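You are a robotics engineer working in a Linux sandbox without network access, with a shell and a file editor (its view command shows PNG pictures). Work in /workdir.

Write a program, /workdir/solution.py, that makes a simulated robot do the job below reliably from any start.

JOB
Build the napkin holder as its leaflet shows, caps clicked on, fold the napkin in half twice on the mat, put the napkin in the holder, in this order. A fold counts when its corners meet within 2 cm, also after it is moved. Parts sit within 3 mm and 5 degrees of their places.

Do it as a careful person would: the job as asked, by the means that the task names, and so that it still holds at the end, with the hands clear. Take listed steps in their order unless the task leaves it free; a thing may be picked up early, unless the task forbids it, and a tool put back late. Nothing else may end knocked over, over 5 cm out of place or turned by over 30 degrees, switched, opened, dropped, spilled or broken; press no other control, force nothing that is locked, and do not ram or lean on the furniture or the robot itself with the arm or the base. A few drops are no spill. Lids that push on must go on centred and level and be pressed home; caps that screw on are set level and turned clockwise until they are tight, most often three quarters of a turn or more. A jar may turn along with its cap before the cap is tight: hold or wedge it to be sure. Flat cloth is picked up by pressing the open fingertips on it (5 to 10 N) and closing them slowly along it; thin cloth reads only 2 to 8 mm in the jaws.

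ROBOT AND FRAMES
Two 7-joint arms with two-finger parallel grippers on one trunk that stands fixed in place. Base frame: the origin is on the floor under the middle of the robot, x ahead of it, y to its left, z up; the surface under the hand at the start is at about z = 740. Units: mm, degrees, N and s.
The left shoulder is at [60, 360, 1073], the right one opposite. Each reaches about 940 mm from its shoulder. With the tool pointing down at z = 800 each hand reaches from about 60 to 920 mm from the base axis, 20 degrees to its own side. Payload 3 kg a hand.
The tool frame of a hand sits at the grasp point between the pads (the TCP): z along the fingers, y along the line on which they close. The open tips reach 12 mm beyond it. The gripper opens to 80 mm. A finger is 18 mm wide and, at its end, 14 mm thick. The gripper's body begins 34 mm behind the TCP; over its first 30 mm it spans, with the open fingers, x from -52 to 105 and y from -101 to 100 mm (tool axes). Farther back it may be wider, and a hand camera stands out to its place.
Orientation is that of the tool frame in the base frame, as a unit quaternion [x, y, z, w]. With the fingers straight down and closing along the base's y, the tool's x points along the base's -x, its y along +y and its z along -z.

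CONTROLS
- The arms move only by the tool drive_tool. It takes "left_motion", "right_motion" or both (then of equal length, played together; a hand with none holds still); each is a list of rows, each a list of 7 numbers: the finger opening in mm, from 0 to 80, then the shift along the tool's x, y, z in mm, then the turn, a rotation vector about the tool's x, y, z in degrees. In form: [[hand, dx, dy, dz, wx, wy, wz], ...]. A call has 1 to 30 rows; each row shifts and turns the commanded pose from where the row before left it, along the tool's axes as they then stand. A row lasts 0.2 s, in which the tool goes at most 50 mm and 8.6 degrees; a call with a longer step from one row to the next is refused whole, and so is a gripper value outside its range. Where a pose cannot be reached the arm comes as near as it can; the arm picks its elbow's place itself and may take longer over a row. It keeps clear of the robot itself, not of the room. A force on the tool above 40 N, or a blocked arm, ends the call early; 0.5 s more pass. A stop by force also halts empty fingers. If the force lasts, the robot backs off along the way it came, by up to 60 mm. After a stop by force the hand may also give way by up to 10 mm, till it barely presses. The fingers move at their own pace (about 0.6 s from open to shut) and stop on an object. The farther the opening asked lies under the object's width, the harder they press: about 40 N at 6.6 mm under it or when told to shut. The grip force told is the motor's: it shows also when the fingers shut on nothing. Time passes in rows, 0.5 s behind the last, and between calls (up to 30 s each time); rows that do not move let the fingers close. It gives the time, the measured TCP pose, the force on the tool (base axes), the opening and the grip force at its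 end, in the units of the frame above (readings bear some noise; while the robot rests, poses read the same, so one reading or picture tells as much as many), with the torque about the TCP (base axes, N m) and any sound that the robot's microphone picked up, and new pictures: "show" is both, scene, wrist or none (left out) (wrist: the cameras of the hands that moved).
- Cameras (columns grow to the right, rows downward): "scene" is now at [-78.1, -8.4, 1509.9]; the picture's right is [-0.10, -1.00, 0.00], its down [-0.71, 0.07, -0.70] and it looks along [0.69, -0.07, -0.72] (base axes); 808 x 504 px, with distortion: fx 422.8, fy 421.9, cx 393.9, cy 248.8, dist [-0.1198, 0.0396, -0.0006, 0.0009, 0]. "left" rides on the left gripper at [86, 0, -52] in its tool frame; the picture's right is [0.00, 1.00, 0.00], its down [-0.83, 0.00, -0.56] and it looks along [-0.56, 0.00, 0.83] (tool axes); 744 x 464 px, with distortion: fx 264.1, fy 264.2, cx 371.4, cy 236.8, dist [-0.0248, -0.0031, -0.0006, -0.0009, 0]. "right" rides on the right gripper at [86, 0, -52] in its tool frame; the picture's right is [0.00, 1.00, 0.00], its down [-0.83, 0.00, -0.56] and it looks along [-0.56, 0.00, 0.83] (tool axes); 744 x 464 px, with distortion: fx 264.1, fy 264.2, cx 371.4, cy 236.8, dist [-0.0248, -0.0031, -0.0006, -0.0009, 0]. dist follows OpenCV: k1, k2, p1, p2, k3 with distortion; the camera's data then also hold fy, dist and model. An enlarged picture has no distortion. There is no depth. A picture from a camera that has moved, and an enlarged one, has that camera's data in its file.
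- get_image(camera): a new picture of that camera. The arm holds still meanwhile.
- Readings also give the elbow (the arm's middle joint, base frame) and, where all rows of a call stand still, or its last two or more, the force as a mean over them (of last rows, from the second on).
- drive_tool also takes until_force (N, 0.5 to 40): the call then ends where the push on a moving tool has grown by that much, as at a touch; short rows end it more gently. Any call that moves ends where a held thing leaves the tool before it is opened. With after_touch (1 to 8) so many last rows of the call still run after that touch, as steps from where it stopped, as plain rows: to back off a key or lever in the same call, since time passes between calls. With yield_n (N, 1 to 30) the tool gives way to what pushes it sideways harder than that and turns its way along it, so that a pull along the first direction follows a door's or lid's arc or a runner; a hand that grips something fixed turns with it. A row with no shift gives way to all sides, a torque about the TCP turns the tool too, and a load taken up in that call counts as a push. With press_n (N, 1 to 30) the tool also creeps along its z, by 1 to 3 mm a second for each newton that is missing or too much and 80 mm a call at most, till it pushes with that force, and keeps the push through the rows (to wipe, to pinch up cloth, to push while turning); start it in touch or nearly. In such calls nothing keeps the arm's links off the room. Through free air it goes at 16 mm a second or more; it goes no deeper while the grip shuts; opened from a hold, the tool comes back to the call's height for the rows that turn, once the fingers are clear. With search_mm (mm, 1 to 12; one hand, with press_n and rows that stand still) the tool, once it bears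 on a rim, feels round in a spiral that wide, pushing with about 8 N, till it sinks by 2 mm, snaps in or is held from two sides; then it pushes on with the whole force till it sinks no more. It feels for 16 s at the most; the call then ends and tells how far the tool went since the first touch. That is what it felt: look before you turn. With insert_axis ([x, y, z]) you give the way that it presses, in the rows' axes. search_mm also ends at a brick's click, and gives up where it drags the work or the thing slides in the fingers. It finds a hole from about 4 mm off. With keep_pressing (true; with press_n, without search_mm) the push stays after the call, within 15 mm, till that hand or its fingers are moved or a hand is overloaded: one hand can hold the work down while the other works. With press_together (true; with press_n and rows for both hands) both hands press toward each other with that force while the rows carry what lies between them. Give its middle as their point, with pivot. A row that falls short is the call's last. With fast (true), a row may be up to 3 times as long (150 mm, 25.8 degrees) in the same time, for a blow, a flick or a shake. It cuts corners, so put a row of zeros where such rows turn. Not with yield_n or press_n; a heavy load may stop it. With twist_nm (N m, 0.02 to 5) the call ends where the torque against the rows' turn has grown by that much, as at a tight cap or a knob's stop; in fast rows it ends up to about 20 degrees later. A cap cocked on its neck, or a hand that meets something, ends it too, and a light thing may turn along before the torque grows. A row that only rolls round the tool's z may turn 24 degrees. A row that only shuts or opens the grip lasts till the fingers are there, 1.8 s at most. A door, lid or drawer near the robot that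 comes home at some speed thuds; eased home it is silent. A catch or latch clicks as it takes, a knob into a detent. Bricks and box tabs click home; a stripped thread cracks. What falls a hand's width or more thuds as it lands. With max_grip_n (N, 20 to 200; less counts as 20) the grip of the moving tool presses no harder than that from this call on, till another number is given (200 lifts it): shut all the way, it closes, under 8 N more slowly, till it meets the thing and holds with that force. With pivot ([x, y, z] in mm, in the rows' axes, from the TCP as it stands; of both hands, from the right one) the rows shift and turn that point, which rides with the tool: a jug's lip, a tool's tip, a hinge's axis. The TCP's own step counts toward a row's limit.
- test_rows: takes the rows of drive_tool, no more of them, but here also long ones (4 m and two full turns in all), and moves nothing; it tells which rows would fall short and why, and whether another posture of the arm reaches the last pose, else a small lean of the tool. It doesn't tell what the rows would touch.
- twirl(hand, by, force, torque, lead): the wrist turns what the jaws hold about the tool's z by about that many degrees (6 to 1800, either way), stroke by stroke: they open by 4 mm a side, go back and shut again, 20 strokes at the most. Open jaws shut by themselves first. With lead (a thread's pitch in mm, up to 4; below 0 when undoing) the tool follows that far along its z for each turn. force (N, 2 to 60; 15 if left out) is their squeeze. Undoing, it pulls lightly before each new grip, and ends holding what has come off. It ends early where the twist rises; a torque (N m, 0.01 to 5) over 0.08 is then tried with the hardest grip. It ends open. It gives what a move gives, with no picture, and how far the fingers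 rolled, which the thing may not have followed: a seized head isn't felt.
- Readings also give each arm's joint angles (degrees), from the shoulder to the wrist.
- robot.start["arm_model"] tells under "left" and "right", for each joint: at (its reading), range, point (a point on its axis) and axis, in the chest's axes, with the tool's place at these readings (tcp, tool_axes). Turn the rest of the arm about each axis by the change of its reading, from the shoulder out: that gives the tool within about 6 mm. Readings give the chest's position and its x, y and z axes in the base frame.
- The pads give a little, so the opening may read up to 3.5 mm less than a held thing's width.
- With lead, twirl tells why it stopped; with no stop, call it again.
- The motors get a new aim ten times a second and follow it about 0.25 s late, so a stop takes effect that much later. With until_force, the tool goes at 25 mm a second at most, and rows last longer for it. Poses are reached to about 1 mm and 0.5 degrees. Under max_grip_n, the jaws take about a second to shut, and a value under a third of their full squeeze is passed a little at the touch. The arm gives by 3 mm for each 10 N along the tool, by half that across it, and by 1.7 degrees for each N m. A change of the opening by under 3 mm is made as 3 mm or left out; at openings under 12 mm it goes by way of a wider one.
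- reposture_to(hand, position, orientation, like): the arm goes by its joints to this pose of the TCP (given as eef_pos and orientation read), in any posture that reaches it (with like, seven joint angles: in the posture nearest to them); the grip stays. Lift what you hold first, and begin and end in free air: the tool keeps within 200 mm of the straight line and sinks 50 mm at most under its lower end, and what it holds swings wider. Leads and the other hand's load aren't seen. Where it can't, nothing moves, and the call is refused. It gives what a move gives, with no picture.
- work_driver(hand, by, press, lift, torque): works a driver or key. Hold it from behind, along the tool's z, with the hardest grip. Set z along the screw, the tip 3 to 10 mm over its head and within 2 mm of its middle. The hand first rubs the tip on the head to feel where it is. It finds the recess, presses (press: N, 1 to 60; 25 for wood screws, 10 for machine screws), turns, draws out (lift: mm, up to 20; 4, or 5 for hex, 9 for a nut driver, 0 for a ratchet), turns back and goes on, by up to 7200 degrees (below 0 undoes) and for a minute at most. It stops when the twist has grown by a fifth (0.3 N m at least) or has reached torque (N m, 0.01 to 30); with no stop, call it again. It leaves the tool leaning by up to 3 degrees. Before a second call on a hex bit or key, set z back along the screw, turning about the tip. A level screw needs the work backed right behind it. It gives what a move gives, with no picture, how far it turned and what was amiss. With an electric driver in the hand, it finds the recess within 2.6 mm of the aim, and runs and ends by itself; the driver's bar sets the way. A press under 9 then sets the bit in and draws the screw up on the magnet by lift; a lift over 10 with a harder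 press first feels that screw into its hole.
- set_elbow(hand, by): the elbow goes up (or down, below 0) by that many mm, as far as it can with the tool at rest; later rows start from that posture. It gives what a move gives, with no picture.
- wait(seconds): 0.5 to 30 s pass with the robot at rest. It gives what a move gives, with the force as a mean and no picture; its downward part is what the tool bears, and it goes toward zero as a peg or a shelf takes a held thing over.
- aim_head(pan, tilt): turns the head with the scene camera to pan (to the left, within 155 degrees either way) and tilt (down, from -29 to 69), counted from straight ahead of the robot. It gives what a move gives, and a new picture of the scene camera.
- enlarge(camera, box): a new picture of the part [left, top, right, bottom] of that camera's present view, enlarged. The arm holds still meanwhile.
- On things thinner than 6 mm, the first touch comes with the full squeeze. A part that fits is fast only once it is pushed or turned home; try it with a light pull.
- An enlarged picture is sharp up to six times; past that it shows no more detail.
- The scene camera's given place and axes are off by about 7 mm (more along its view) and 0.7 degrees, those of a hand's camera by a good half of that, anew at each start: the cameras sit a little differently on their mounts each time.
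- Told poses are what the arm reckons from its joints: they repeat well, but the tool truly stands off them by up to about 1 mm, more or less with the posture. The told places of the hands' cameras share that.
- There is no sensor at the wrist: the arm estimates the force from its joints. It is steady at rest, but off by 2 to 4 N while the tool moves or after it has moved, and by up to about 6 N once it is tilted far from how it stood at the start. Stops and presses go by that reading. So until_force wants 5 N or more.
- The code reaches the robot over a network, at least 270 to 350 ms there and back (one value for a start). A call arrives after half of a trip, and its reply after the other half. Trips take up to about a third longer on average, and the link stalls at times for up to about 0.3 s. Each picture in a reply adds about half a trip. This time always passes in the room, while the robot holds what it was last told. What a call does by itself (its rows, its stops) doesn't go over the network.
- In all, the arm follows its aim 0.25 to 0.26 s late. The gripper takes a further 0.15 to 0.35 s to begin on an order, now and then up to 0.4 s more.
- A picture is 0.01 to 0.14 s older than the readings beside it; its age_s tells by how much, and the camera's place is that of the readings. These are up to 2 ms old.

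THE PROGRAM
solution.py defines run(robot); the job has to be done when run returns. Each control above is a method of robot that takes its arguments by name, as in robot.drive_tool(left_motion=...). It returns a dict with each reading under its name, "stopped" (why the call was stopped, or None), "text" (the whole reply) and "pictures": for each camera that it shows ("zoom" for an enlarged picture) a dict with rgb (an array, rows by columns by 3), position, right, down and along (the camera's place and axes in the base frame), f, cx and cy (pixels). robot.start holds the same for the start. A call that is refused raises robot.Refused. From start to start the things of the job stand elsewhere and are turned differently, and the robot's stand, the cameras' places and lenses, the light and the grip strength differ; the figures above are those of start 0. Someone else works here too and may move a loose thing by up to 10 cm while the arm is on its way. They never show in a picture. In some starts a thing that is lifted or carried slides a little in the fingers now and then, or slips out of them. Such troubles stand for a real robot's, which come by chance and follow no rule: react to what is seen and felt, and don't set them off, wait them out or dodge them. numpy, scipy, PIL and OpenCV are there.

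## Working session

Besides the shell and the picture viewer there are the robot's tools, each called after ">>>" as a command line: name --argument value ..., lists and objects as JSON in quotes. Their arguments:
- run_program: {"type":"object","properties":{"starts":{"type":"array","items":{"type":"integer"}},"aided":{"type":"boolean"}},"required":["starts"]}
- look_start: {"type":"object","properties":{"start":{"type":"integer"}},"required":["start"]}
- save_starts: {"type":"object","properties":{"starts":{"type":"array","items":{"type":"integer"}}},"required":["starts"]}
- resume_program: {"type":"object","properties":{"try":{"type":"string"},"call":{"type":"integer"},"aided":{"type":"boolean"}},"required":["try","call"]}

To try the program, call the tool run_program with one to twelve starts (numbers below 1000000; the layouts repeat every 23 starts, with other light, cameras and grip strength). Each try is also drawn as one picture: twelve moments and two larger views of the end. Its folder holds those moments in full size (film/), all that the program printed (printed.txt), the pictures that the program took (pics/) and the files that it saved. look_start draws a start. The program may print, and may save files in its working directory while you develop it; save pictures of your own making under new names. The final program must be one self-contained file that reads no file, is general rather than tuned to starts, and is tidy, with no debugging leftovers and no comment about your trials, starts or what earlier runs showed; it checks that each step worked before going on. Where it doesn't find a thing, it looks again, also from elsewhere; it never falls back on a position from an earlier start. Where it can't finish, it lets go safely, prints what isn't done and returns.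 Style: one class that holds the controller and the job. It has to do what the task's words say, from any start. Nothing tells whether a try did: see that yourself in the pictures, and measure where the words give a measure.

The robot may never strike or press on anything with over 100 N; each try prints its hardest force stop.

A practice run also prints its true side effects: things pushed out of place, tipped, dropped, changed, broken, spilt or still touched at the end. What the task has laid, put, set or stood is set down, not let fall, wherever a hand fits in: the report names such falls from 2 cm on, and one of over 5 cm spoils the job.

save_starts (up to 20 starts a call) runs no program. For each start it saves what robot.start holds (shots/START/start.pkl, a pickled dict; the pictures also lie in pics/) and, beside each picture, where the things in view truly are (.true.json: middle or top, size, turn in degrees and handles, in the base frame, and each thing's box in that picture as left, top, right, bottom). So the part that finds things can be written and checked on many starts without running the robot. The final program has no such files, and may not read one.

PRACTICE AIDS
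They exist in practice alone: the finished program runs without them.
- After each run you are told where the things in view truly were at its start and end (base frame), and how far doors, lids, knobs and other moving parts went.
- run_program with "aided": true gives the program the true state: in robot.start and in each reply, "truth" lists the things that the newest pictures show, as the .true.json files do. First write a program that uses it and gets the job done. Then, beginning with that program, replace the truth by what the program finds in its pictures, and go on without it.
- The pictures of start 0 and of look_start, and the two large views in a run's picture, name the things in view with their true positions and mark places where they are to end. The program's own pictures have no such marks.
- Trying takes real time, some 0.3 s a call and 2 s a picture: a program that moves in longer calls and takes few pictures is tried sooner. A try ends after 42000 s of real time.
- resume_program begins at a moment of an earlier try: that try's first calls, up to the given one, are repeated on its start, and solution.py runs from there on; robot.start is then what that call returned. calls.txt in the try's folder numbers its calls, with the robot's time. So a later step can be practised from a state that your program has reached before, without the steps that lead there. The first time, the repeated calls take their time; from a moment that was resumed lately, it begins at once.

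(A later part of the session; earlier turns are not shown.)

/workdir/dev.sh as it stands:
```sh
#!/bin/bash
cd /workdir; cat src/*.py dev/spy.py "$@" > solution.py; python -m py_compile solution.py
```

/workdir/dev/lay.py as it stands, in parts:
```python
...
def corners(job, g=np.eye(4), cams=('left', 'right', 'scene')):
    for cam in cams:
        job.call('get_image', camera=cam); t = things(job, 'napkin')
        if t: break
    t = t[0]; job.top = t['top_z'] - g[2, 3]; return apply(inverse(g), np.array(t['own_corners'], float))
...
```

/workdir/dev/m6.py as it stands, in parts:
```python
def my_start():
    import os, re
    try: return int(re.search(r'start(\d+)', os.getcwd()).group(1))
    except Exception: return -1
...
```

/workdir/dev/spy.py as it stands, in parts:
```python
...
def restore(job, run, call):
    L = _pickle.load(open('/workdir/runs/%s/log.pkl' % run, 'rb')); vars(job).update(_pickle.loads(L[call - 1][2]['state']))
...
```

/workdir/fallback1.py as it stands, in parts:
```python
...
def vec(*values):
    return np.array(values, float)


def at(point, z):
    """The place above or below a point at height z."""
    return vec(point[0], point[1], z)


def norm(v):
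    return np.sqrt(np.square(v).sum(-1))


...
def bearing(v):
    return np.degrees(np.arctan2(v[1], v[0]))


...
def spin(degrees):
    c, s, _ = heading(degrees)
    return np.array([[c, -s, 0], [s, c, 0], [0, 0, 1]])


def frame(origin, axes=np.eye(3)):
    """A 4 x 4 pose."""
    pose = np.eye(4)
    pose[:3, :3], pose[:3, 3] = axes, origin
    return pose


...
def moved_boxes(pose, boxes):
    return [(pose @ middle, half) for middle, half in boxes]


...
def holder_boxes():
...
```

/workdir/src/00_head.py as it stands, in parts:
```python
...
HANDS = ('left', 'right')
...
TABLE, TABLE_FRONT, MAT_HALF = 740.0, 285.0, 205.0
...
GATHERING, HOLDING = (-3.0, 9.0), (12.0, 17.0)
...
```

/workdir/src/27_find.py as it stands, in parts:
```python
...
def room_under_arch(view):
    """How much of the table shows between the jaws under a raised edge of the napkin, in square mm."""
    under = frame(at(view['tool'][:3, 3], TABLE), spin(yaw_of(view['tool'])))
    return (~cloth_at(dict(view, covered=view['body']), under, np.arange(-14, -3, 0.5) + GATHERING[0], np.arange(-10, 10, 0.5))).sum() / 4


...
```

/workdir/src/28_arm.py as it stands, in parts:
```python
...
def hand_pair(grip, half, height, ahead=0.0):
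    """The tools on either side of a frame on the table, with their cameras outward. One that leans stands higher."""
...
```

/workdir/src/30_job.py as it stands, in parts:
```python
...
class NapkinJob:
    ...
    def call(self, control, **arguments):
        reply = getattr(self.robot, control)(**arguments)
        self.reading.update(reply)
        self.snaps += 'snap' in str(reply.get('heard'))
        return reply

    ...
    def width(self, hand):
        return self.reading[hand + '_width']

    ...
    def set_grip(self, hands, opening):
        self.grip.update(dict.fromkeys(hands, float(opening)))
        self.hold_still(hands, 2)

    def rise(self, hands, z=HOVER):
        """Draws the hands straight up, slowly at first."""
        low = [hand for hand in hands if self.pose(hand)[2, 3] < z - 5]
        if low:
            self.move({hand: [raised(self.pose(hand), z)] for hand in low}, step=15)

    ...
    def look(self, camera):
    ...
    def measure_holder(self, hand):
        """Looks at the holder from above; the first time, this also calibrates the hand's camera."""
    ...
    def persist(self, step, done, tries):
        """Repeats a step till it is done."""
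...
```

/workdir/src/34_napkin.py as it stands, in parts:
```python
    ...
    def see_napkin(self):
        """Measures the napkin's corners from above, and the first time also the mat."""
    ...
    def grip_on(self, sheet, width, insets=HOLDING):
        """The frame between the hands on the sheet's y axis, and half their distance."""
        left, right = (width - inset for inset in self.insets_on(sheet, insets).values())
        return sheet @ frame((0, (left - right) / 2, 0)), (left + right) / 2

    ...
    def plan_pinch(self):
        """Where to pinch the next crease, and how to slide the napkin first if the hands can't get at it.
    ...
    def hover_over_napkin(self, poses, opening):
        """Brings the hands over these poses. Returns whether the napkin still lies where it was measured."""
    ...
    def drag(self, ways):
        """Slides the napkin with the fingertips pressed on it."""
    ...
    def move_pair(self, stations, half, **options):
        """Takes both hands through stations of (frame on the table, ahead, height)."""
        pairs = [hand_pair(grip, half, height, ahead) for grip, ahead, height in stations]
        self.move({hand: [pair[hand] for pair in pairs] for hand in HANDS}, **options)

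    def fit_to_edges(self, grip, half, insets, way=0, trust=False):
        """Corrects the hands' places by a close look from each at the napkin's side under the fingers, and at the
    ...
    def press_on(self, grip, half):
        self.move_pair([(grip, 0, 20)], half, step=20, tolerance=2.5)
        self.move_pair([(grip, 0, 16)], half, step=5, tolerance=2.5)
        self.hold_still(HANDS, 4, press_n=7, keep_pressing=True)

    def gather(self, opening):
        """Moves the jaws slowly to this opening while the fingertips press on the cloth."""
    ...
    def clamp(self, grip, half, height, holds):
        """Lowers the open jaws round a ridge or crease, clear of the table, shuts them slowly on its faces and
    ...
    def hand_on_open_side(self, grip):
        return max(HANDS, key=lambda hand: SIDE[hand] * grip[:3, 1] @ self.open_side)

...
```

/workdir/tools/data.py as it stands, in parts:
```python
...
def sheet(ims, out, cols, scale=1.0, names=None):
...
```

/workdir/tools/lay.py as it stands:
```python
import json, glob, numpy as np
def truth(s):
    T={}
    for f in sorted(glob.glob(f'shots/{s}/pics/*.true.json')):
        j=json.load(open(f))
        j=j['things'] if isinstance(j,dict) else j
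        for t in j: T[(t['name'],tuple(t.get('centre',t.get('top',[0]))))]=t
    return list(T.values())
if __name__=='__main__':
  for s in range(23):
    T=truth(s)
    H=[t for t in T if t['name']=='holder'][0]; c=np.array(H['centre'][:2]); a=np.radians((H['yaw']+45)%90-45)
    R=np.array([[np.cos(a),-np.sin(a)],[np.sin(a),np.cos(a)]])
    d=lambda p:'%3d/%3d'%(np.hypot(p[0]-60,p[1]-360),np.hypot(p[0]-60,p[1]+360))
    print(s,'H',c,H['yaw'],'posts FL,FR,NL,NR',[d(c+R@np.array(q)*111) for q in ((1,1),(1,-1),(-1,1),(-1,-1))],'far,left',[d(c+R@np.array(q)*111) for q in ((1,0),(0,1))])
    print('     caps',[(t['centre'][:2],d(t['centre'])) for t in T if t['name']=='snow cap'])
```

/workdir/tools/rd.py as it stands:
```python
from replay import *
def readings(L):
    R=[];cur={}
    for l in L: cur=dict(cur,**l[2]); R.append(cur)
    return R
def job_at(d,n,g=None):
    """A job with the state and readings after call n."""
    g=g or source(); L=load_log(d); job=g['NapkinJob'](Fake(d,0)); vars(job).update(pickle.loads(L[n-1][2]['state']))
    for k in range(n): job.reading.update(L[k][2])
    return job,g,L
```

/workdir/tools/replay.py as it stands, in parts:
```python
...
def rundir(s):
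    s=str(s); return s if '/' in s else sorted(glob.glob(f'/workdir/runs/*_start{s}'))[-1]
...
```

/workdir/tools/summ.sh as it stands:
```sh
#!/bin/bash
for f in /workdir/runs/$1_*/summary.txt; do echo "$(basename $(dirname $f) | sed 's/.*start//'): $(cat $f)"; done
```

```bash
cd /workdir && tr '\n' ' ' < runs/201_start220/summary.txt | sed 's/.*BUILT//' | cut -c1-1500; echo; grep -n "lay_cloth\|move_pair" runs/203_start307/spy.txt | tail -8 | cut -c1-170
```

```text
@196 drag pinch@222 2.0,33/2.0,34 LAID[-1,y-20] z19 e337 top11 x[152,151,146,147] | see(0.99 174x331x166x336) drag arch66 pinch@256 4.5,10/4.5,8 H[166,164,168,166] LAID[-1,y-20] z19 e10 top16 x[146,157,155,151] | see(1.00 177x169x174x168) -11 -13 take@285 4.2,14/4.2,9 H[169,165,169,165]     way1 z16 hang[177,173,177,173] H[170,165,170,165] H9/18 H[169,170,174,171] F6/18 H[168,169,172,170] M8/19 H[170,171,174,172] T6/19 H[135,167,137,136] S14/19 H[170,170,174,172] H8/19 H[169,170,173,171] F7/18 H[169,170,174,172] M36/19 H[169,168,173,171] T7/19 H[137,168,138,137] S15/20 H[168,168,173,171] H11/19 H[170,170,174,172] F64/35 H[166,168,172,170] M39/19 H[168,167,173,171] T65/36 H[138,168,171,139] S31/26 H[168,165,171,170] LAID[1,y3] z19 e64 top44 x[88,144,151,152] |

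345:#302 g>move_pair  l [678.4, 185.2, 776.3] w4.3 F[-1, 0, -2] r [682.2, 45.6, 776.0] w3.8 F[-1, 1, 0]
346:#303 g>move_pair  l [678.7, 186.4, 993.9] w4.3 F[0, 0, -1] r [682.4, 45.9, 994.5] w3.8 F[0, 0, 1]
347:#304 g>move_pair  l [662.3, -132.7, 931.6] w4.3 F[0, 0, 0] r [664.1, -272.5, 933.1] w3.8 F[-1, 0, 1]
349:#306 g>lay_cloth  l [662.5, -132.6, 931.8] w4.3 F[1, 0, 0] r [664.1, -272.5, 933.1] w3.8 F[-1, 0, 0]
350:#307 g>move_pair  l [549.7, -133.4, 795.1] w4.3 F[1, 0, 1] r [550.3, -273.4, 793.6] w3.8 F[-1, 1, 0]
351:#308 g>move_pair  l [522.2, -133.8, 767.1] w4.3 F[2, -1, 1] r [523.6, -272.8, 767.9] w4.0 F[0, 0, 2]
352:#309 lay_cloth>set_grip  l [521.8, -133.7, 766.1] w12.3 F[1, -1, 1] r [523.7, -272.8, 768.0] w12.2 F[0, 0, 0]
353:#310 g>move_pair  l [522.1, -133.5, 791.5] w30.3 F[-1, 0, -1] r [523.8, -274.3, 790.5] w30.1 F[-1, 0, 0]
```

```bash
cd /workdir && sed -n '/^#262 /,/^#296 /p' runs/203_start309/spy.txt | cut -c1-190; cat dev/s1.py
```

```text
#262 g>drag press_n=4 l [736.7, 385.5, 754.6] w20.3 F[-1, 2, 4] r [600.1, 148.0, 754.3] w20.3 F[-1, -1, 3]
#263 g>drag press_n=4 l [677.4, 273.1, 754.4] w20.3 F[0, 3, 5] r [419.8, 180.4, 754.2] w20.3 F[2, -1, 6]
#264 drag>rise  l [677.3, 272.7, 858.4] w20.3 F[-1, 1, 0] r [419.2, 180.0, 857.2] w20.3 F[0, -1, 0]
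#265 park>travel  r [478.6, -699.5, 1023.6] w20.3 F[0, 2, -2]
#266 park>swing_elbow hand=right position=[478.6, -699.5, 1023.6] orientation=[-0.001, 1.0, -0.003, -0.003] like=[-49.543323971268165, 35.0, 15.0, 124.0, -9.0, 54.5, -33.157915492097175]
#267 views>travel  l [447.0, 227.1, 1070.1] w20.3 F[0, 3, 0]
#268 see_napkin>views camera=left
#269 hover_over_napkin>travel  l [494.6, 375.1, 900.1] w50.4 F[0, 2, 0] r [599.7, 91.3, 899.1] w50.4 F[0, -1, -1]
#270 hover_over_napkin>swing_elbow hand=left position=[494.6, 375.1, 900.1] orientation=[0.573, 0.82, 0.0, -0.005] like=[-36.98991804765994, 35.0, 50.0, 149.4, -30.0, 32.3, -51.8801155708036
#271 hover_over_napkin>swing_elbow hand=right position=[599.6, 90.7, 900.1] orientation=[0.818, -0.575, -0.001, 0.0] like=[4.870263718883301, 35.0, 50.0, 89.0, -30.0, 54.2, -49.9203625065430
#272 fold>hover_over_napkin  l [519.1, 309.0, 850.5] w50.4 F[-1, 2, 0] r [574.0, 157.4, 850.5] w50.4 F[0, 0, 0]
#273 fold>hover_over_napkin camera=left
#274 fold>hover_over_napkin camera=right
#275 g>move_pair  l [518.9, 308.3, 785.8] w50.4 F[0, 2, 0] r [574.8, 157.3, 786.7] w50.4 F[0, 0, 0]
#276 fold>fit_to_edges camera=left
#277 fold>fit_to_edges camera=right
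#278 g>move_pair  l [518.8, 309.9, 759.6] w50.4 F[-1, 2, 1] r [574.8, 155.4, 759.8] w50.4 F[0, 0, -1]
#279 g>move_pair  l [519.6, 309.7, 756.1] w50.4 F[0, 2, 1] r [575.6, 155.7, 756.1] w50.4 F[0, 0, 0]
#280 pinch_up>press_on press_n=7 keep_pressing=True l [520.0, 309.9, 754.5] w50.4 F[-3, 3, 8] r [575.6, 156.9, 754.0] w50.4 F[-2, -4, 8]
#281 pinch_up>gather press_n=7 keep_pressing=True l [520.4, 310.2, 754.5] w24.5 F[1, 2, 7] r [575.3, 157.0, 754.1] w25.2 F[-2, 0, 6]
#282 g>pinch_up camera=left
#283 pinch_up>gather press_n=7 keep_pressing=True l [520.2, 309.9, 754.5] w15.0 F[0, 2, 6] r [575.4, 157.1, 754.1] w15.0 F[0, -1, 8]
#284 g>move_pair  l [517.8, 309.9, 760.8] w14.7 F[0, 2, -1] r [574.6, 154.7, 758.7] w14.3 F[0, -2, -2]
#285 g>move_pair  l [519.4, 309.8, 764.4] w14.7 F[0, 1, -1] r [574.6, 156.1, 764.9] w14.3 F[0, -2, -1]
#286 pinch_up>set_grip  l [519.3, 309.9, 764.3] w29.7 F[0, 1, -1] r [574.7, 156.0, 764.8] w30.4 F[0, -2, -1]
#287 g>move_pair  l [524.6, 296.0, 762.6] w29.7 F[0, 2, 1] r [572.5, 164.2, 762.7] w30.4 F[0, 0, 1]
#288 g>move_pair  l [523.6, 296.1, 757.6] w29.7 F[1, 2, 0] r [571.5, 163.6, 758.0] w30.4 F[2, -1, 1]
#289 pinch_up>clamp  l [523.7, 295.9, 757.7] w4.5 F[1, 2, 0] r [572.2, 163.7, 758.4] w2.1 F[0, 0, -2]
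#290 clamp>set_grip  l [523.7, 295.9, 757.7] w29.4 F[1, 2, 0] r [572.2, 163.8, 758.4] w30.1 F[-1, 1, -1]
#291 g>move_pair  l [523.7, 295.7, 759.8] w29.4 F[-1, 1, 1] r [571.9, 163.4, 759.6] w30.1 F[0, 0, 0]
#292 g>move_pair  l [524.8, 295.8, 756.6] w29.4 F[0, 1, 0] r [572.3, 163.5, 756.1] w30.1 F[0, -2, -2]
#293 pinch_up>press_on press_n=7 keep_pressing=True l [525.0, 295.8, 754.7] w29.4 F[0, 2, 8] r [572.6, 164.0, 753.9] w30.1 F[0, -1, 8]
#294 pinch_up>gather press_n=7 keep_pressing=True l [525.7, 295.7, 754.6] w71.8 F[0, 3, 7] r [573.4, 163.8, 753.9] w71.4 F[1, -1, 7]
#294    TROUBLE the ridge doesn't hold all the layers
#295 free_hands>rise  l [524.5, 295.9, 896.1] w72.4 F[-1, 2, 0] r [571.5, 164.1, 895.5] w72.1 F[-1, 0, -1]
#296 free_hands>rise  l [526.0, 295.1, 900.4] w72.4 F[-1, 3, -1] r [573.6, 164.5, 899.9] w72.1 F[0, 1, -3]
def main(job):
    job.holder = frame((535, -88, TABLE), spin(-8)); job.seated = {0, 1, 2, 3}; job.capped = {0, 1, 2, 3}; job.folds = 2
    job.grip = dict.fromkeys(HANDS, 2.0); l, r = (job.pose(h)[:3, 3] for h in HANDS)
    grip, half = frame(at((l + r) / 2, TABLE), spin(bearing(l - r) - 90)), norm((l - r)[:2]) / 2
    release, way, path = job.plan_stow(half); print(l, r, way, path[-2])
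    job.move_pair([(grip, 0, 110), (grip, 0, 255)], half, step=15, tolerance=6); Z = corners(job, grip); print('hang', I(Z[:, 0]), I(255 - Z[:, 2]))
    start = release @ frame((way * path[0][0], 0, 0))
    motions = slide(grip[:3, 3], at(start[:3, 3] - grip[:3, 3], 0), wrap(yaw_of(start) - yaw_of(grip)))
    job.move_pair([(m @ grip, 0, 255) for m in motions[1:]], half, step=18)
    for a, z in path:
        job.move_pair([(release, way * a, z)], half, step=12 if a > 25 else 6); Z = corners(job, release, ('right', 'left', 'scene')); job.look('left')
        print(a, z, 'x', I(Z[:, 0]), 'z', I(Z[:, 2]))
    st = [(release, way * a, z) for a, z in path]
    for k in range(3):
        job.move_pair([(release, 30, 110), (release, 80, 255), (release, 215, 255), st[0]], half, step=15); job.hold_still(HANDS, 3)
        job.move_pair([s for s in st[1:] if abs(s[1]) > 25], half, step=12); job.move_pair([s for s in st[1:] if abs(s[1]) <= 25], half, step=6)
        Z = corners(job, release); print('again x', I(Z[:, 0]), 'z', I(Z[:, 2]))
```

```bash
cd /workdir && cat > dev/r1.py <<'E'
def main(job):
    restore(job, '203_start309', 277); job.grip = dict.fromkeys(HANDS, 50.0)
    l, r = vec(519.3, 309.8, 0), vec(575.2, 155.6, 0)
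    grip, half = frame(at((l + r) / 2, TABLE), spin(bearing(l - r) - 90)), norm((l - r)[:2]) / 2
    Z = lambda: job.call('enlarge', camera='right', box=[282, 215, 462, 335])
    Z(); job.press_on(grip, half); Z(); job.gather(38); Z(); job.gather(26); Z(); job.gather(16); Z()
    job.move_pair([(grip, 0, 24)], half, step=8); job.set_grip(HANDS, 30); Z()
    grip, half = job.grip_on(grip, half, np.subtract(HOLDING, GATHERING))
    job.move_pair([(grip, 0, 18)], half, step=8); Z(); job.set_grip(HANDS, 2); Z(); print(job.width('left'), job.width('right'))
E
./dev.sh dev/lay.py dev/r1.py
```

```text
(no output)
```

>>> resume_program --try "runs/203_start309" --call 277 --aided true

```text
start 309: the program ran to its end; ended at 602 s after 19 calls; force stops 0; side effects: plaid napkin is still touched; picture: runs/204_start309/film.png
truly, at the start (base frame, mm): holder middle [558.0, -74.0, 768.0], turned -87.0 degrees; snowflake panel middle [550.0, -252.0, 764.0], turned 3.0 degrees; lettered panel middle [552.0, -288.0, 764.0], turned 3.0 degrees; snowflake panel middle [554.0, -324.0, 764.0], turned 3.0 degrees; lettered panel middle [556.0, -360.0, 764.0], turned 3.0 degrees; snow cap middle [742.0, 35.0, 750.0], turned -73.0 degrees; snow cap middle [716.0, -7.0, 750.0], turned 178.0 degrees; snow cap middle [741.0, -176.0, 750.0], turned -119.0 degrees; snow cap middle [799.0, -136.0, 750.0], turned -112.0 degrees; napkin middle [735.0, 314.0, 741.0], its own corners [[553.0, 465.0, 741.0], [582.0, 132.0, 741.0], [917.0, 169.0, 741.0], [888.0, 487.0, 741.0]], 98% lying open; mat top [710.0, 260.0, 740.0], turned 90.0 degrees; holder top [558.0, -74.0, 748.0], turned 93.0 degrees; panel rest middle [553.0, -306.0, 748.0], turned -87.0 degrees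; long snowflake arm middle [585.0, -472.0, 746.0], turned -3.0 degrees; long snowflake arm middle [585.0, -538.0, 746.0], turned 1.0 degrees; long snowflake arm middle [735.0, -472.0, 746.0], turned 3.0 degrees
truly, at the end (base frame, mm): holder middle [555.0, -80.0, 768.0], turned -86.0 degrees; snowflake panel middle [547.0, 30.0, 768.0], turned 4.0 degrees; lettered panel middle [665.0, -72.0, 768.0], turned 94.0 degrees; snowflake panel middle [562.0, -189.0, 768.0], turned 4.0 degrees; lettered panel middle [445.0, -88.0, 768.0], turned 94.0 degrees; snow cap middle [657.0, 38.0, 798.0], turned 41.0 degrees; snow cap middle [437.0, 22.0, 799.0], turned -143.0 degrees; snow cap middle [453.0, -197.0, 798.0], turned -119.0 degrees; snow cap middle [672.0, -182.0, 798.0], turned -72.0 degrees; napkin middle [548.0, 230.0, 742.0], its own corners [[665.0, 356.0, 742.0], [378.0, 255.0, 742.0], [380.0, 254.0, 741.0], [661.0, 352.0, 741.0]], 47% lying open; mat top [710.0, 260.0, 740.0], turned 90.0 degrees; holder top [555.0, -80.0, 748.0], turned 94.0 degrees
4.9 3.8
calls 19 time 601
```

```bash
cd /workdir/tools && cat > zs.py <<'E'
from rd import *
import sys
d=rundir(sys.argv[1]); cols=int(sys.argv[2]); w=int(sys.argv[3]); fs=sorted(glob.glob(d+'/pics/*zoom*.png'))
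if len(sys.argv)>4: fs=[fs[int(i)] for i in sys.argv[4].split(',')]
ims=[np.array(Image.open(f).convert('RGB')) for f in fs]
sheet([cv2.resize(i,(w,w*i.shape[0]//i.shape[1]),interpolation=cv2.INTER_AREA) for i in ims],'/workdir/v/a.png',cols,1.0,list(range(len(ims))))
print(len(fs))
E
python zs.py 309 4 330
```

```text
8
```

View /workdir/v/a.png

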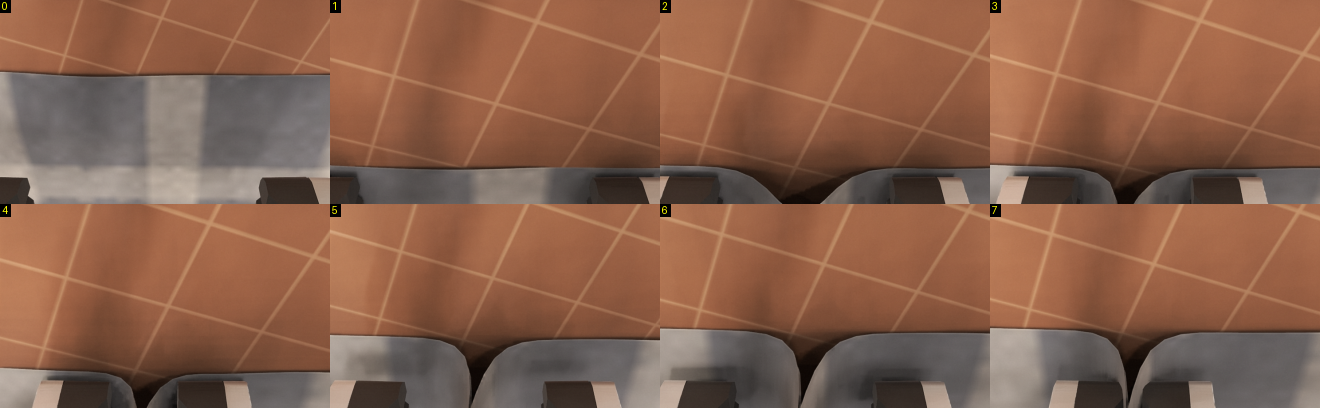

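```bash
cd /workdir && cat > dev/r1.py <<'E'
def main(job):
    restore(job, '203_start309', 277); job.grip = dict.fromkeys(HANDS, 50.0)
    l, r = vec(519.3, 309.8, 0), vec(575.2, 155.6, 0)
    grip0, half0 = frame(at((l + r) / 2, TABLE), spin(bearing(l - r) - 90)), norm((l - r)[:2]) / 2
    Z = lambda: job.call('enlarge', camera='right', box=[292, 290, 452, 410])
    for k in range(6):
        job.set_grip(HANDS, 50)
        if k: grip0, half0 = job.fit_to_edges(grip0, half0, GATHERING)
        job.press_on(grip0, half0); job.gather(26); a = room_under_arch(job.look('left')); job.gather(16)
        job.move_pair([(grip0, 0, 24)], half0, step=8); job.set_grip(HANDS, 30)
        grip, half = job.grip_on(grip0, half0, np.subtract(HOLDING, GATHERING))
        job.move_pair([(grip, 0, 23)], half, step=8); Z()
        job.clamp(grip, half, 18, lambda g: print(k, a, job.width('left'), job.width('right'), job.reading['right_finger_force']) or Z() and False)
        job.press_on(grip, half); job.gather(72); job.move_pair([(grip, 0, 46)], half, step=20)
E
./dev.sh dev/lay.py dev/r1.py
```

```text
(no output)
```

>>> resume_program --try "runs/203_start309" --call 277 --aided true

```text
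start 309: the program ran to its end; ended at 839 s after 154 calls; force stops 0; side effects: none; picture: runs/205_start309/film.png
truly, at the start (base frame, mm): holder middle [558.0, -74.0, 768.0], turned -87.0 degrees; snowflake panel middle [550.0, -252.0, 764.0], turned 3.0 degrees; lettered panel middle [552.0, -288.0, 764.0], turned 3.0 degrees; snowflake panel middle [554.0, -324.0, 764.0], turned 3.0 degrees; lettered panel middle [556.0, -360.0, 764.0], turned 3.0 degrees; snow cap middle [742.0, 35.0, 750.0], turned -73.0 degrees; snow cap middle [716.0, -7.0, 750.0], turned 178.0 degrees; snow cap middle [741.0, -176.0, 750.0], turned -119.0 degrees; snow cap middle [799.0, -136.0, 750.0], turned -112.0 degrees; napkin middle [735.0, 314.0, 741.0], its own corners [[553.0, 465.0, 741.0], [582.0, 132.0, 741.0], [917.0, 169.0, 741.0], [888.0, 487.0, 741.0]], 98% lying open; mat top [710.0, 260.0, 740.0], turned 90.0 degrees; holder top [558.0, -74.0, 748.0], turned 93.0 degrees; panel rest middle [553.0, -306.0, 748.0], turned -87.0 degrees; long snowflake arm middle [585.0, -472.0, 746.0], turned -3.0 degrees; long snowflake arm middle [585.0, -538.0, 746.0], turned 1.0 degrees; long snowflake arm middle [735.0, -472.0, 746.0], turned 3.0 degrees
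truly, at the end (base frame, mm): holder middle [555.0, -80.0, 768.0], turned -86.0 degrees; snowflake panel middle [547.0, 30.0, 768.0], turned 4.0 degrees; lettered panel middle [665.0, -72.0, 768.0], turned 94.0 degrees; snowflake panel middle [562.0, -189.0, 768.0], turned 4.0 degrees; lettered panel middle [445.0, -88.0, 768.0], turned 94.0 degrees; snow cap middle [437.0, 22.0, 799.0], turned -143.0 degrees; snow cap middle [453.0, -197.0, 798.0], turned -119.0 degrees; snow cap middle [672.0, -182.0, 798.0], turned -72.0 degrees; napkin middle [546.0, 224.0, 741.0], its own corners [[676.0, 357.0, 742.0], [361.0, 242.0, 742.0], [361.0, 241.0, 741.0], [671.0, 355.0, 741.0]], 52% lying open; mat top [710.0, 260.0, 740.0], turned 90.0 degrees; holder top [555.0, -80.0, 748.0], turned 94.0 degrees
0 0.0 5.6 2.4 5.1
1 49.75 4.2 2.4 27.8
2 37.0 4.2 2.4 28.0
3 66.25 4.2 3.1 3.4
4 24.75 4.5 3.8 7.8
5 60.25 4.2 4.5 10.3
calls 154 time 839
```

```bash
cd /workdir/tools && python zs.py 309 6 250 0,2,4,6,8,10,1,3,5,7,9,11
```

```text
12
```

View /workdir/v/a.png

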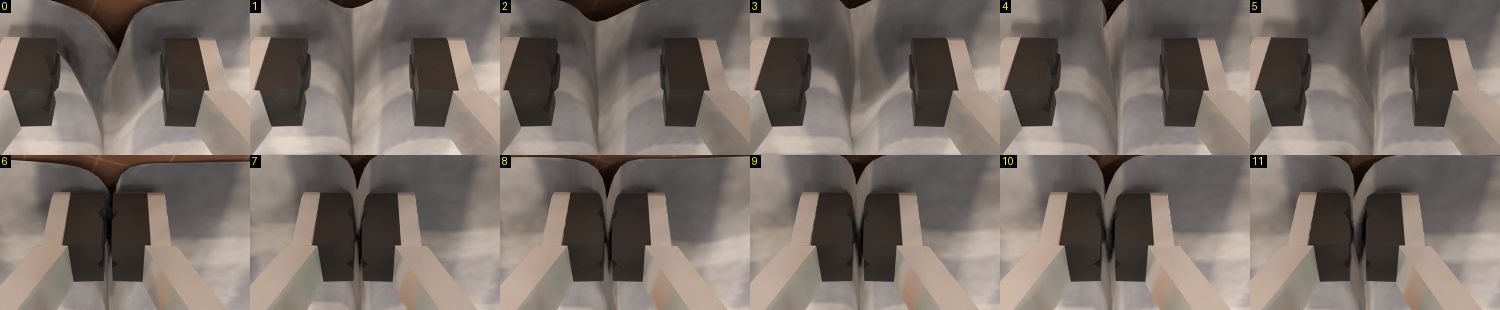

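```bash
cd /workdir && sed -n '/^def main/,$p' dev/s3.py | cut -c1-220; cat > dev/r2.py <<'E'
def quick_start(job):
    job.measure_holder('left'); job.measure_holder('right')
    job.built_boxes = lambda: moved_boxes(job.holder, holder_boxes())
def main(job):
    out = []
    try:
        quick_start(job); job.persist(job.fold, lambda: job.folds == 1, 4)
        for _ in range(6):
            job.see_napkin(); sheet, width, ways = job.plan_pinch()
            if ways: job.drag(ways)
            elif job.hover_over_napkin(hand_pair(*job.grip_on(sheet, width, GATHERING), 0), 50): break
        op = job.hand_on_open_side(sheet); cl = [h for h in HANDS if h != op][0]
        W = lambda: '%.1f/%.1f,%d' % (job.width(op), job.width(cl), job.reading[cl + '_finger_force'])
        for n, k in enumerate((0, -3, 2, -1, -5, 3, -2, 1, -4)):
            inset = (9, 13, 17)[(n + my_start()) % 3]; ins = (-3, inset)
            C = corners(job, sheet); s = sheet @ frame((C[:, 0].mean() + 24 * k, 0, 0)); job.set_grip(HANDS, 50)
            try:
                g0, h0 = job.fit_to_edges(*job.grip_on(s, width, ins), ins)
                job.press_on(g0, h0); job.gather(26); a = room_under_arch(job.look(op)); t = 'i%d:' % inset
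                if a < 8: t += 'arch0'; job.gather(60); g, h = g0, h0
                else:
                    job.gather(16); job.move_pair([(g0, 0, 24)], h0, step=8); job.set_grip(HANDS, 30)
                    g, h = job.grip_on(g0, h0, np.subtract(HOLDING, ins)); res = []
                    def rec(gr): res.append(W()); return False
                    job.clamp(g, h, 18, rec); t += res[-1]; w, f = map(float, res[-1].split('/')[1].split(','))
                    if w < 3.3 and f < 28:
                        g1, h1 = job.grip_on(g0, h0, np.subtract((12, 6), ins))
                        job.move_pair([(g1, 0, 23), (g1, 0, 18)], h1, step=6); job.set_grip(HANDS, 2); t += ' >' + W()
                        job.move_pair([(g1, 0, 55)], h1 + 1, step=8); job.move_pair([(g1, 0, 24)], h1, step=6); job.set_grip(HANDS, 30)
                        job.clamp(g, h, 18, rec); t += '>' + res[-1]
                    job.press_on(g, h); job.gather(76)
                out.append(t); job.move_pair([(g, 0, 46)], h, step=20)
            except Trouble as e: out.append('!' + str(e)[:20]); job.rise(HANDS, 800)
    finally: open('summary.txt', 'w').write(' '.join(out))
E
./dev.sh dev/lay.py dev/r2.py
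```

```text
def main(job):
    watch2(job); s = my_start(); closed = (17.0, 9.0, 3.0)[s % 3]; globals()['GATHERING'] = (-3.0, closed); smooth1 = (s // 3) % 2; job.dev.append('c%d s%d' % (closed, smooth1))
    job.survey(); obstacles = job.obstacles
    def obs(*a, **k):
        keep = job.seated, job.capped; job.seated = job.capped = {0, 1, 2, 3}
        r = obstacles(*a, **k); job.seated, job.capped = keep; return r
    job.obstacles = obs; gather = job.gather; lay = job.lay_cloth
    def gather2(o):
        gather(o)
        if o == 26 and job.folds: job.look('right')
    job.gather = gather2
    def lay2(grip, half, release, way, path):
        lay(grip, half, release, way, path)
        if job.folds == 1 or (job.folds == 0 and smooth1):
            Z = corners(job, release); job.dev.append('pre t%d x%s' % (job.top, I(Z[:, 0] * way))); job.look('right')
            job.move_pair([(release, 0, 43)], half, opening=44); job.move_pair([(release, 0, 21)], half, step=6)
            job.move_pair([(release, -way * 45, 21), (release, -way * 50, 43)], half, step=5)
    job.lay_cloth = lay2
    try:
        job.persist(job.fold, lambda: job.folds == 2, 8)
        def again():
            job.see_napkin(); grip, half = job.take_crease(); release, way = job.plan_lay(half)
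            job.lay_cloth(grip, half, release, way, HOLDER_PATH); job.rise(HANDS, 870); Z = corners(job, release); job.stowed = True
            job.dev.append('RELAID[%d] e%d t%d x%s' % (way, spread(Z), job.top, I(Z[:, 0] * way))); job.see_napkin()
        job.persist(again, lambda: job.stowed, 2)
    except Trouble: pass
    finally: open('summary.txt', 'w').write(' '.join(x for x in job.dev if x).replace(', ', ','))
```

```bash
cd /workdir && sed -i 's/quick_start(job); job.persist/job.survey(); job.persist/' dev/r2.py && ./dev.sh dev/lay.py dev/r2.py
```

```text
(no output)
```

>>> run_program --starts '[299,301,309,207,255,212]' --aided true

```text
start 299: the program ran to its end; ended at 177 s after 72 calls; force stops 0; side effects: none; picture: runs/206_start299/film.png
truly, at the start (base frame, mm): holder middle [559.0, -224.0, 768.0], turned -90.0 degrees; snowflake panel middle [542.0, -397.0, 764.0], turned -5.0 degrees; lettered panel middle [539.0, -433.0, 764.0], turned -5.0 degrees; snowflake panel middle [536.0, -469.0, 764.0], turned -5.0 degrees; lettered panel middle [533.0, -505.0, 764.0], turned -5.0 degrees; snow cap middle [799.0, -342.0, 750.0], turned -120.0 degrees; snow cap middle [808.0, -161.0, 750.0], turned -72.0 degrees; snow cap middle [744.0, -293.0, 750.0], turned -70.0 degrees; snow cap middle [723.0, -125.0, 750.0], turned 54.0 degrees; napkin middle [725.0, 181.0, 741.0], its own corners [[540.0, 328.0, 741.0], [576.0, -4.0, 741.0], [910.0, 40.0, 741.0], [874.0, 356.0, 741.0]], 98% lying open; mat top [710.0, 110.0, 740.0], turned 90.0 degrees; holder top [559.0, -224.0, 748.0], turned 90.0 degrees; panel rest middle [538.0, -451.0, 748.0], turned -95.0 degrees
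truly, at the end (base frame, mm): holder middle [559.0, -224.0, 768.0], turned -90.0 degrees; snowflake panel middle [542.0, -397.0, 764.0], turned -5.0 degrees; lettered panel middle [539.0, -433.0, 764.0], turned -5.0 degrees; snowflake panel middle [536.0, -469.0, 764.0], turned -5.0 degrees; lettered panel middle [533.0, -505.0, 764.0], turned -5.0 degrees; snow cap middle [799.0, -342.0, 750.0], turned -120.0 degrees; snow cap middle [808.0, -161.0, 750.0], turned -72.0 degrees; snow cap middle [744.0, -293.0, 750.0], turned -70.0 degrees; snow cap middle [723.0, -125.0, 750.0], turned 54.0 degrees; napkin middle [634.0, 117.0, 741.0], its own corners [[738.0, 272.0, 742.0], [449.0, 103.0, 742.0], [452.0, 99.0, 741.0], [734.0, 265.0, 741.0]], 51% lying open; mat top [710.0, 110.0, 740.0], turned 90.0 degrees; holder top [559.0, -224.0, 748.0], turned 90.0 degrees; star ornament pack middle [550.0, 610.0, 778.0], turned -90.0 degrees; snowflake ornament pack middle [650.0, 610.0, 778.0], turned -84.0 degrees; napkin holder leaflet middle [944.0, -315.0, 873.0], turned -90.0 degrees
Traceback (most recent call last):
  File "solution.py", line 1954, in run
    (main if 'main' in globals() else NapkinJob.run)(job)
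    ~~~~~~~~~~~~~~~~~~~~~~~~~~~~~~~~~~~~~~~~~~~~~~~~^^^^^
  File "solution.py", line 1996, in main
    inset = (9, 13, 17)[(n + my_start()) % 3]; ins = (-3, inset)
                             ^^^^^^^^
NameError: name 'my_start' is not defined

calls 72 time 176

start 301: the program ran to its end; ended at 149 s after 61 calls; force stops 0; side effects: none; picture: runs/206_start301/film.png
truly, at the start (base frame, mm): holder middle [652.0, -169.0, 768.0], turned -93.0 degrees; snowflake panel middle [558.0, -382.0, 764.0], turned 32.0 degrees; lettered panel middle [577.0, -412.0, 764.0], turned 32.0 degrees; snowflake panel middle [596.0, -442.0, 764.0], turned 32.0 degrees; lettered panel middle [616.0, -473.0, 764.0], turned 32.0 degrees; snow cap middle [818.0, -60.0, 750.0], turned 67.0 degrees; snow cap middle [816.0, -185.0, 750.0], turned -79.0 degrees; snow cap middle [755.0, -360.0, 750.0], turned 159.0 degrees; snow cap middle [797.0, -477.0, 750.0], turned 21.0 degrees; napkin middle [695.0, 201.0, 741.0], its own corners [[529.0, 369.0, 741.0], [525.0, 36.0, 741.0], [861.0, 38.0, 741.0], [864.0, 357.0, 741.0]], 98% lying open; mat top [710.0, 160.0, 740.0], turned 90.0 degrees; holder top [652.0, -169.0, 748.0], turned 87.0 degrees; panel rest middle [587.0, -427.0, 748.0], turned -58.0 degrees; long snowflake arm middle [585.0, -572.0, 746.0], turned -3.0 degrees; long snowflake arm middle [735.0, -572.0, 746.0], turned 3.0 degrees; long snowflake arm middle [585.0, -638.0, 746.0], turned 1.0 degrees
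truly, at the end (base frame, mm): holder middle [652.0, -169.0, 768.0], turned -93.0 degrees; snowflake panel middle [558.0, -382.0, 764.0], turned 32.0 degrees; lettered panel middle [577.0, -412.0, 764.0], turned 32.0 degrees; snowflake panel middle [596.0, -442.0, 764.0], turned 32.0 degrees; lettered panel middle [616.0, -473.0, 764.0], turned 32.0 degrees; snow cap middle [818.0, -60.0, 750.0], turned 67.0 degrees; snow cap middle [816.0, -185.0, 750.0], turned -79.0 degrees; snow cap middle [755.0, -360.0, 750.0], turned 159.0 degrees; napkin middle [607.0, 158.0, 741.0], its own corners [[739.0, 292.0, 742.0], [422.0, 177.0, 741.0], [423.0, 171.0, 741.0], [734.0, 286.0, 741.0]], 51% lying open; mat top [710.0, 160.0, 740.0], turned 90.0 degrees; holder top [652.0, -169.0, 748.0], turned 87.0 degrees; star ornament pack middle [550.0, 660.0, 778.0], turned -90.0 degrees; snowflake ornament pack middle [650.0, 660.0, 778.0], turned -84.0 degrees
Traceback (most recent call last):
  File "solution.py", line 1954, in run
    (main if 'main' in globals() else NapkinJob.run)(job)
    ~~~~~~~~~~~~~~~~~~~~~~~~~~~~~~~~~~~~~~~~~~~~~~~~^^^^^
  File "solution.py", line 1996, in main
    inset = (9, 13, 17)[(n + my_start()) % 3]; ins = (-3, inset)
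                             ^^^^^^^^
NameError: name 'my_start' is not defined

calls 61 time 148

start 309: the program ran to its end; ended at 179 s after 73 calls; force stops 0; side effects: none; picture: runs/206_start309/film.png
truly, at the start (base frame, mm): holder middle [558.0, -74.0, 768.0], turned -87.0 degrees; snowflake panel middle [550.0, -252.0, 764.0], turned 3.0 degrees; lettered panel middle [552.0, -288.0, 764.0], turned 3.0 degrees; snowflake panel middle [554.0, -324.0, 764.0], turned 3.0 degrees; lettered panel middle [556.0, -360.0, 764.0], turned 3.0 degrees; snow cap middle [742.0, 35.0, 750.0], turned -73.0 degrees; snow cap middle [716.0, -7.0, 750.0], turned 178.0 degrees; snow cap middle [741.0, -176.0, 750.0], turned -119.0 degrees; snow cap middle [799.0, -136.0, 750.0], turned -112.0 degrees; napkin middle [735.0, 314.0, 741.0], its own corners [[553.0, 465.0, 741.0], [582.0, 132.0, 741.0], [917.0, 169.0, 741.0], [888.0, 487.0, 741.0]], 98% lying open; mat top [710.0, 260.0, 740.0], turned 90.0 degrees; holder top [558.0, -74.0, 748.0], turned 93.0 degrees; panel rest middle [553.0, -306.0, 748.0], turned -87.0 degrees; long snowflake arm middle [585.0, -472.0, 746.0], turned -3.0 degrees; long snowflake arm middle [585.0, -538.0, 746.0], turned 1.0 degrees; long snowflake arm middle [735.0, -472.0, 746.0], turned 3.0 degrees
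truly, at the end (base frame, mm): holder middle [558.0, -74.0, 768.0], turned -87.0 degrees; snowflake panel middle [550.0, -252.0, 764.0], turned 3.0 degrees; lettered panel middle [552.0, -288.0, 764.0], turned 3.0 degrees; snowflake panel middle [554.0, -324.0, 764.0], turned 3.0 degrees; lettered panel middle [556.0, -360.0, 764.0], turned 3.0 degrees; snow cap middle [742.0, 35.0, 750.0], turned -73.0 degrees; snow cap middle [716.0, -7.0, 750.0], turned 178.0 degrees; snow cap middle [741.0, -176.0, 750.0], turned -119.0 degrees; snow cap middle [799.0, -136.0, 750.0], turned -112.0 degrees; napkin middle [559.0, 233.0, 741.0], its own corners [[691.0, 365.0, 742.0], [374.0, 252.0, 742.0], [376.0, 249.0, 741.0], [687.0, 359.0, 741.0]], 52% lying open; mat top [710.0, 260.0, 740.0], turned 90.0 degrees; holder top [558.0, -74.0, 748.0], turned 93.0 degrees
Traceback (most recent call last):
  File "solution.py", line 1954, in run
    (main if 'main' in globals() else NapkinJob.run)(job)
    ~~~~~~~~~~~~~~~~~~~~~~~~~~~~~~~~~~~~~~~~~~~~~~~~^^^^^
  File "solution.py", line 1996, in main
    inset = (9, 13, 17)[(n + my_start()) % 3]; ins = (-3, inset)
                             ^^^^^^^^
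NameError: name 'my_start' is not defined

calls 73 time 177

start 207: the program ran to its end; ended at 177 s after 75 calls; force stops 0; side effects: none; picture: runs/206_start207/film.png
truly, at the start (base frame, mm): holder middle [559.0, -224.0, 768.0], turned -90.0 degrees; snowflake panel middle [542.0, -397.0, 764.0], turned -5.0 degrees; lettered panel middle [539.0, -433.0, 764.0], turned -5.0 degrees; snowflake panel middle [536.0, -469.0, 764.0], turned -5.0 degrees; lettered panel middle [533.0, -505.0, 764.0], turned -5.0 degrees; snow cap middle [799.0, -342.0, 750.0], turned -120.0 degrees; snow cap middle [808.0, -161.0, 750.0], turned -72.0 degrees; snow cap middle [744.0, -293.0, 750.0], turned -70.0 degrees; snow cap middle [723.0, -125.0, 750.0], turned 54.0 degrees; napkin middle [725.0, 181.0, 741.0], its own corners [[540.0, 328.0, 741.0], [576.0, -4.0, 741.0], [910.0, 40.0, 741.0], [874.0, 356.0, 741.0]], 98% lying open; mat top [710.0, 110.0, 740.0], turned 90.0 degrees; holder top [559.0, -224.0, 748.0], turned 90.0 degrees; panel rest middle [538.0, -451.0, 748.0], turned -95.0 degrees
truly, at the end (base frame, mm): holder middle [559.0, -224.0, 768.0], turned -90.0 degrees; snowflake panel middle [542.0, -397.0, 764.0], turned -5.0 degrees; lettered panel middle [539.0, -433.0, 764.0], turned -5.0 degrees; snowflake panel middle [536.0, -469.0, 764.0], turned -5.0 degrees; lettered panel middle [533.0, -505.0, 764.0], turned -5.0 degrees; snow cap middle [799.0, -342.0, 750.0], turned -120.0 degrees; snow cap middle [808.0, -161.0, 750.0], turned -72.0 degrees; snow cap middle [744.0, -293.0, 750.0], turned -70.0 degrees; snow cap middle [723.0, -125.0, 750.0], turned 54.0 degrees; napkin middle [636.0, 120.0, 741.0],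 its own corners [[766.0, 254.0, 742.0], [450.0, 138.0, 741.0], [452.0, 133.0, 741.0], [761.0, 248.0, 741.0]], 52% lying open; mat top [710.0, 110.0, 740.0], turned 90.0 degrees; holder top [559.0, -224.0, 748.0], turned 90.0 degrees; snowflake ornament pack middle [650.0, 610.0, 778.0], turned -84.0 degrees; star ornament pack middle [550.0, 610.0, 778.0], turned -90.0 degrees; penguin ornament pack middle [750.0, 610.0, 778.0], turned -87.0 degrees
Traceback (most recent call last):
  File "solution.py", line 1954, in run
    (main if 'main' in globals() else NapkinJob.run)(job)
    ~~~~~~~~~~~~~~~~~~~~~~~~~~~~~~~~~~~~~~~~~~~~~~~~^^^^^
  File "solution.py", line 1996, in main
    inset = (9, 13, 17)[(n + my_start()) % 3]; ins = (-3, inset)
                             ^^^^^^^^
NameError: name 'my_start' is not defined

calls 75 time 176

start 255: the program ran to its end; ended at 146 s after 60 calls; force stops 0; side effects: none; picture: runs/206_start255/film.png
truly, at the start (base frame, mm): holder middle [652.0, -169.0, 768.0], turned -93.0 degrees; snowflake panel middle [558.0, -382.0, 764.0], turned 32.0 degrees; lettered panel middle [577.0, -412.0, 764.0], turned 32.0 degrees; snowflake panel middle [596.0, -442.0, 764.0], turned 32.0 degrees; lettered panel middle [616.0, -473.0, 764.0], turned 32.0 degrees; snow cap middle [818.0, -60.0, 750.0], turned 67.0 degrees; snow cap middle [816.0, -185.0, 750.0], turned -79.0 degrees; snow cap middle [755.0, -360.0, 750.0], turned 159.0 degrees; snow cap middle [797.0, -477.0, 750.0], turned 21.0 degrees; napkin middle [695.0, 201.0, 741.0], its own corners [[529.0, 369.0, 741.0], [525.0, 36.0, 741.0], [861.0, 38.0, 741.0], [864.0, 357.0, 741.0]], 98% lying open; mat top [710.0, 160.0, 740.0], turned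 90.0 degrees; holder top [652.0, -169.0, 748.0], turned 87.0 degrees; panel rest middle [587.0, -427.0, 748.0], turned -58.0 degrees; long snowflake arm middle [585.0, -572.0, 746.0], turned -3.0 degrees; long snowflake arm middle [585.0, -638.0, 746.0], turned 1.0 degrees
truly, at the end (base frame, mm): holder middle [652.0, -169.0, 768.0], turned -93.0 degrees; snowflake panel middle [558.0, -382.0, 764.0], turned 32.0 degrees; lettered panel middle [577.0, -412.0, 764.0], turned 32.0 degrees; snowflake panel middle [596.0, -442.0, 764.0], turned 32.0 degrees; lettered panel middle [616.0, -473.0, 764.0], turned 32.0 degrees; snow cap middle [818.0, -60.0, 750.0], turned 67.0 degrees; snow cap middle [816.0, -185.0, 750.0], turned -79.0 degrees; snow cap middle [755.0, -360.0, 750.0], turned 159.0 degrees; napkin middle [607.0, 163.0, 741.0], its own corners [[739.0, 297.0, 742.0], [421.0, 183.0, 741.0], [423.0, 177.0, 741.0], [734.0, 291.0, 741.0]], 51% lying open; mat top [710.0, 160.0, 740.0], turned 90.0 degrees; holder top [652.0, -169.0, 748.0], turned 87.0 degrees; star ornament pack middle [550.0, 660.0, 778.0], turned -90.0 degrees; snowflake ornament pack middle [650.0, 660.0, 778.0], turned -84.0 degrees
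Traceback (most recent call last):
  File "solution.py", line 1954, in run
    (main if 'main' in globals() else NapkinJob.run)(job)
    ~~~~~~~~~~~~~~~~~~~~~~~~~~~~~~~~~~~~~~~~~~~~~~~~^^^^^
  File "solution.py", line 1996, in main
    inset = (9, 13, 17)[(n + my_start()) % 3]; ins = (-3, inset)
                             ^^^^^^^^
NameError: name 'my_start' is not defined

calls 60 time 144

start 212: the program ran to its end; ended at 156 s after 63 calls; force stops 0; side effects: none; picture: runs/206_start212/film.png
truly, at the start (base frame, mm): holder middle [647.0, -97.0, 768.0], turned -84.0 degrees; snowflake panel middle [649.0, -290.0, 764.0], turned -9.0 degrees; lettered panel middle [643.0, -326.0, 764.0], turned -9.0 degrees; snowflake panel middle [638.0, -361.0, 764.0], turned -9.0 degrees; lettered panel middle [632.0, -397.0, 764.0], turned -9.0 degrees; snow cap middle [814.0, -24.0, 750.0], turned -109.0 degrees; snow cap middle [816.0, 42.0, 750.0], turned -106.0 degrees; snow cap middle [813.0, -125.0, 750.0], turned -93.0 degrees; snow cap middle [798.0, -356.0, 750.0], turned 149.0 degrees; napkin middle [652.0, 278.0, 741.0], its own corners [[496.0, 456.0, 741.0], [472.0, 123.0, 741.0], [808.0, 105.0, 741.0], [831.0, 424.0, 741.0]], 98% lying open; mat top [710.0, 260.0, 740.0], turned 90.0 degrees; holder top [647.0, -97.0, 748.0], turned 96.0 degrees; panel rest middle [640.0, -344.0, 748.0], turned -99.0 degrees; long snowflake arm middle [585.0, -472.0, 746.0], turned -3.0 degrees; long snowflake arm middle [735.0, -472.0, 746.0], turned 3.0 degrees; napkin holder leaflet middle [944.0, -165.0, 873.0], turned -90.0 degrees
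truly, at the end (base frame, mm): holder middle [647.0, -97.0, 768.0], turned -84.0 degrees; snowflake panel middle [649.0, -290.0, 764.0], turned -9.0 degrees; lettered panel middle [643.0, -326.0, 764.0], turned -9.0 degrees; snowflake panel middle [638.0, -361.0, 764.0], turned -9.0 degrees; lettered panel middle [632.0, -397.0, 764.0], turned -9.0 degrees; snow cap middle [814.0, -24.0, 750.0], turned -109.0 degrees; snow cap middle [813.0, -125.0, 750.0], turned -93.0 degrees; snow cap middle [798.0, -356.0, 750.0], turned 149.0 degrees; napkin middle [564.0, 208.0, 741.0], its own corners [[694.0, 342.0, 742.0], [378.0, 223.0, 742.0], [380.0, 221.0, 741.0], [690.0, 337.0, 741.0]], 52% lying open; mat top [710.0, 260.0, 740.0], turned 90.0 degrees; holder top [647.0, -97.0, 748.0], turned 96.0 degrees
Traceback (most recent call last):
  File "solution.py", line 1954, in run
    (main if 'main' in globals() else NapkinJob.run)(job)
    ~~~~~~~~~~~~~~~~~~~~~~~~~~~~~~~~~~~~~~~~~~~~~~~~^^^^^
  File "solution.py", line 1996, in main
    inset = (9, 13, 17)[(n + my_start()) % 3]; ins = (-3, inset)
                             ^^^^^^^^
NameError: name 'my_start' is not defined

calls 63 time 155
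```

```bash
cd /workdir; tools/summ.sh 206
```

```text
207: 
212: 
255: 
299: 
301: 
309: 
```

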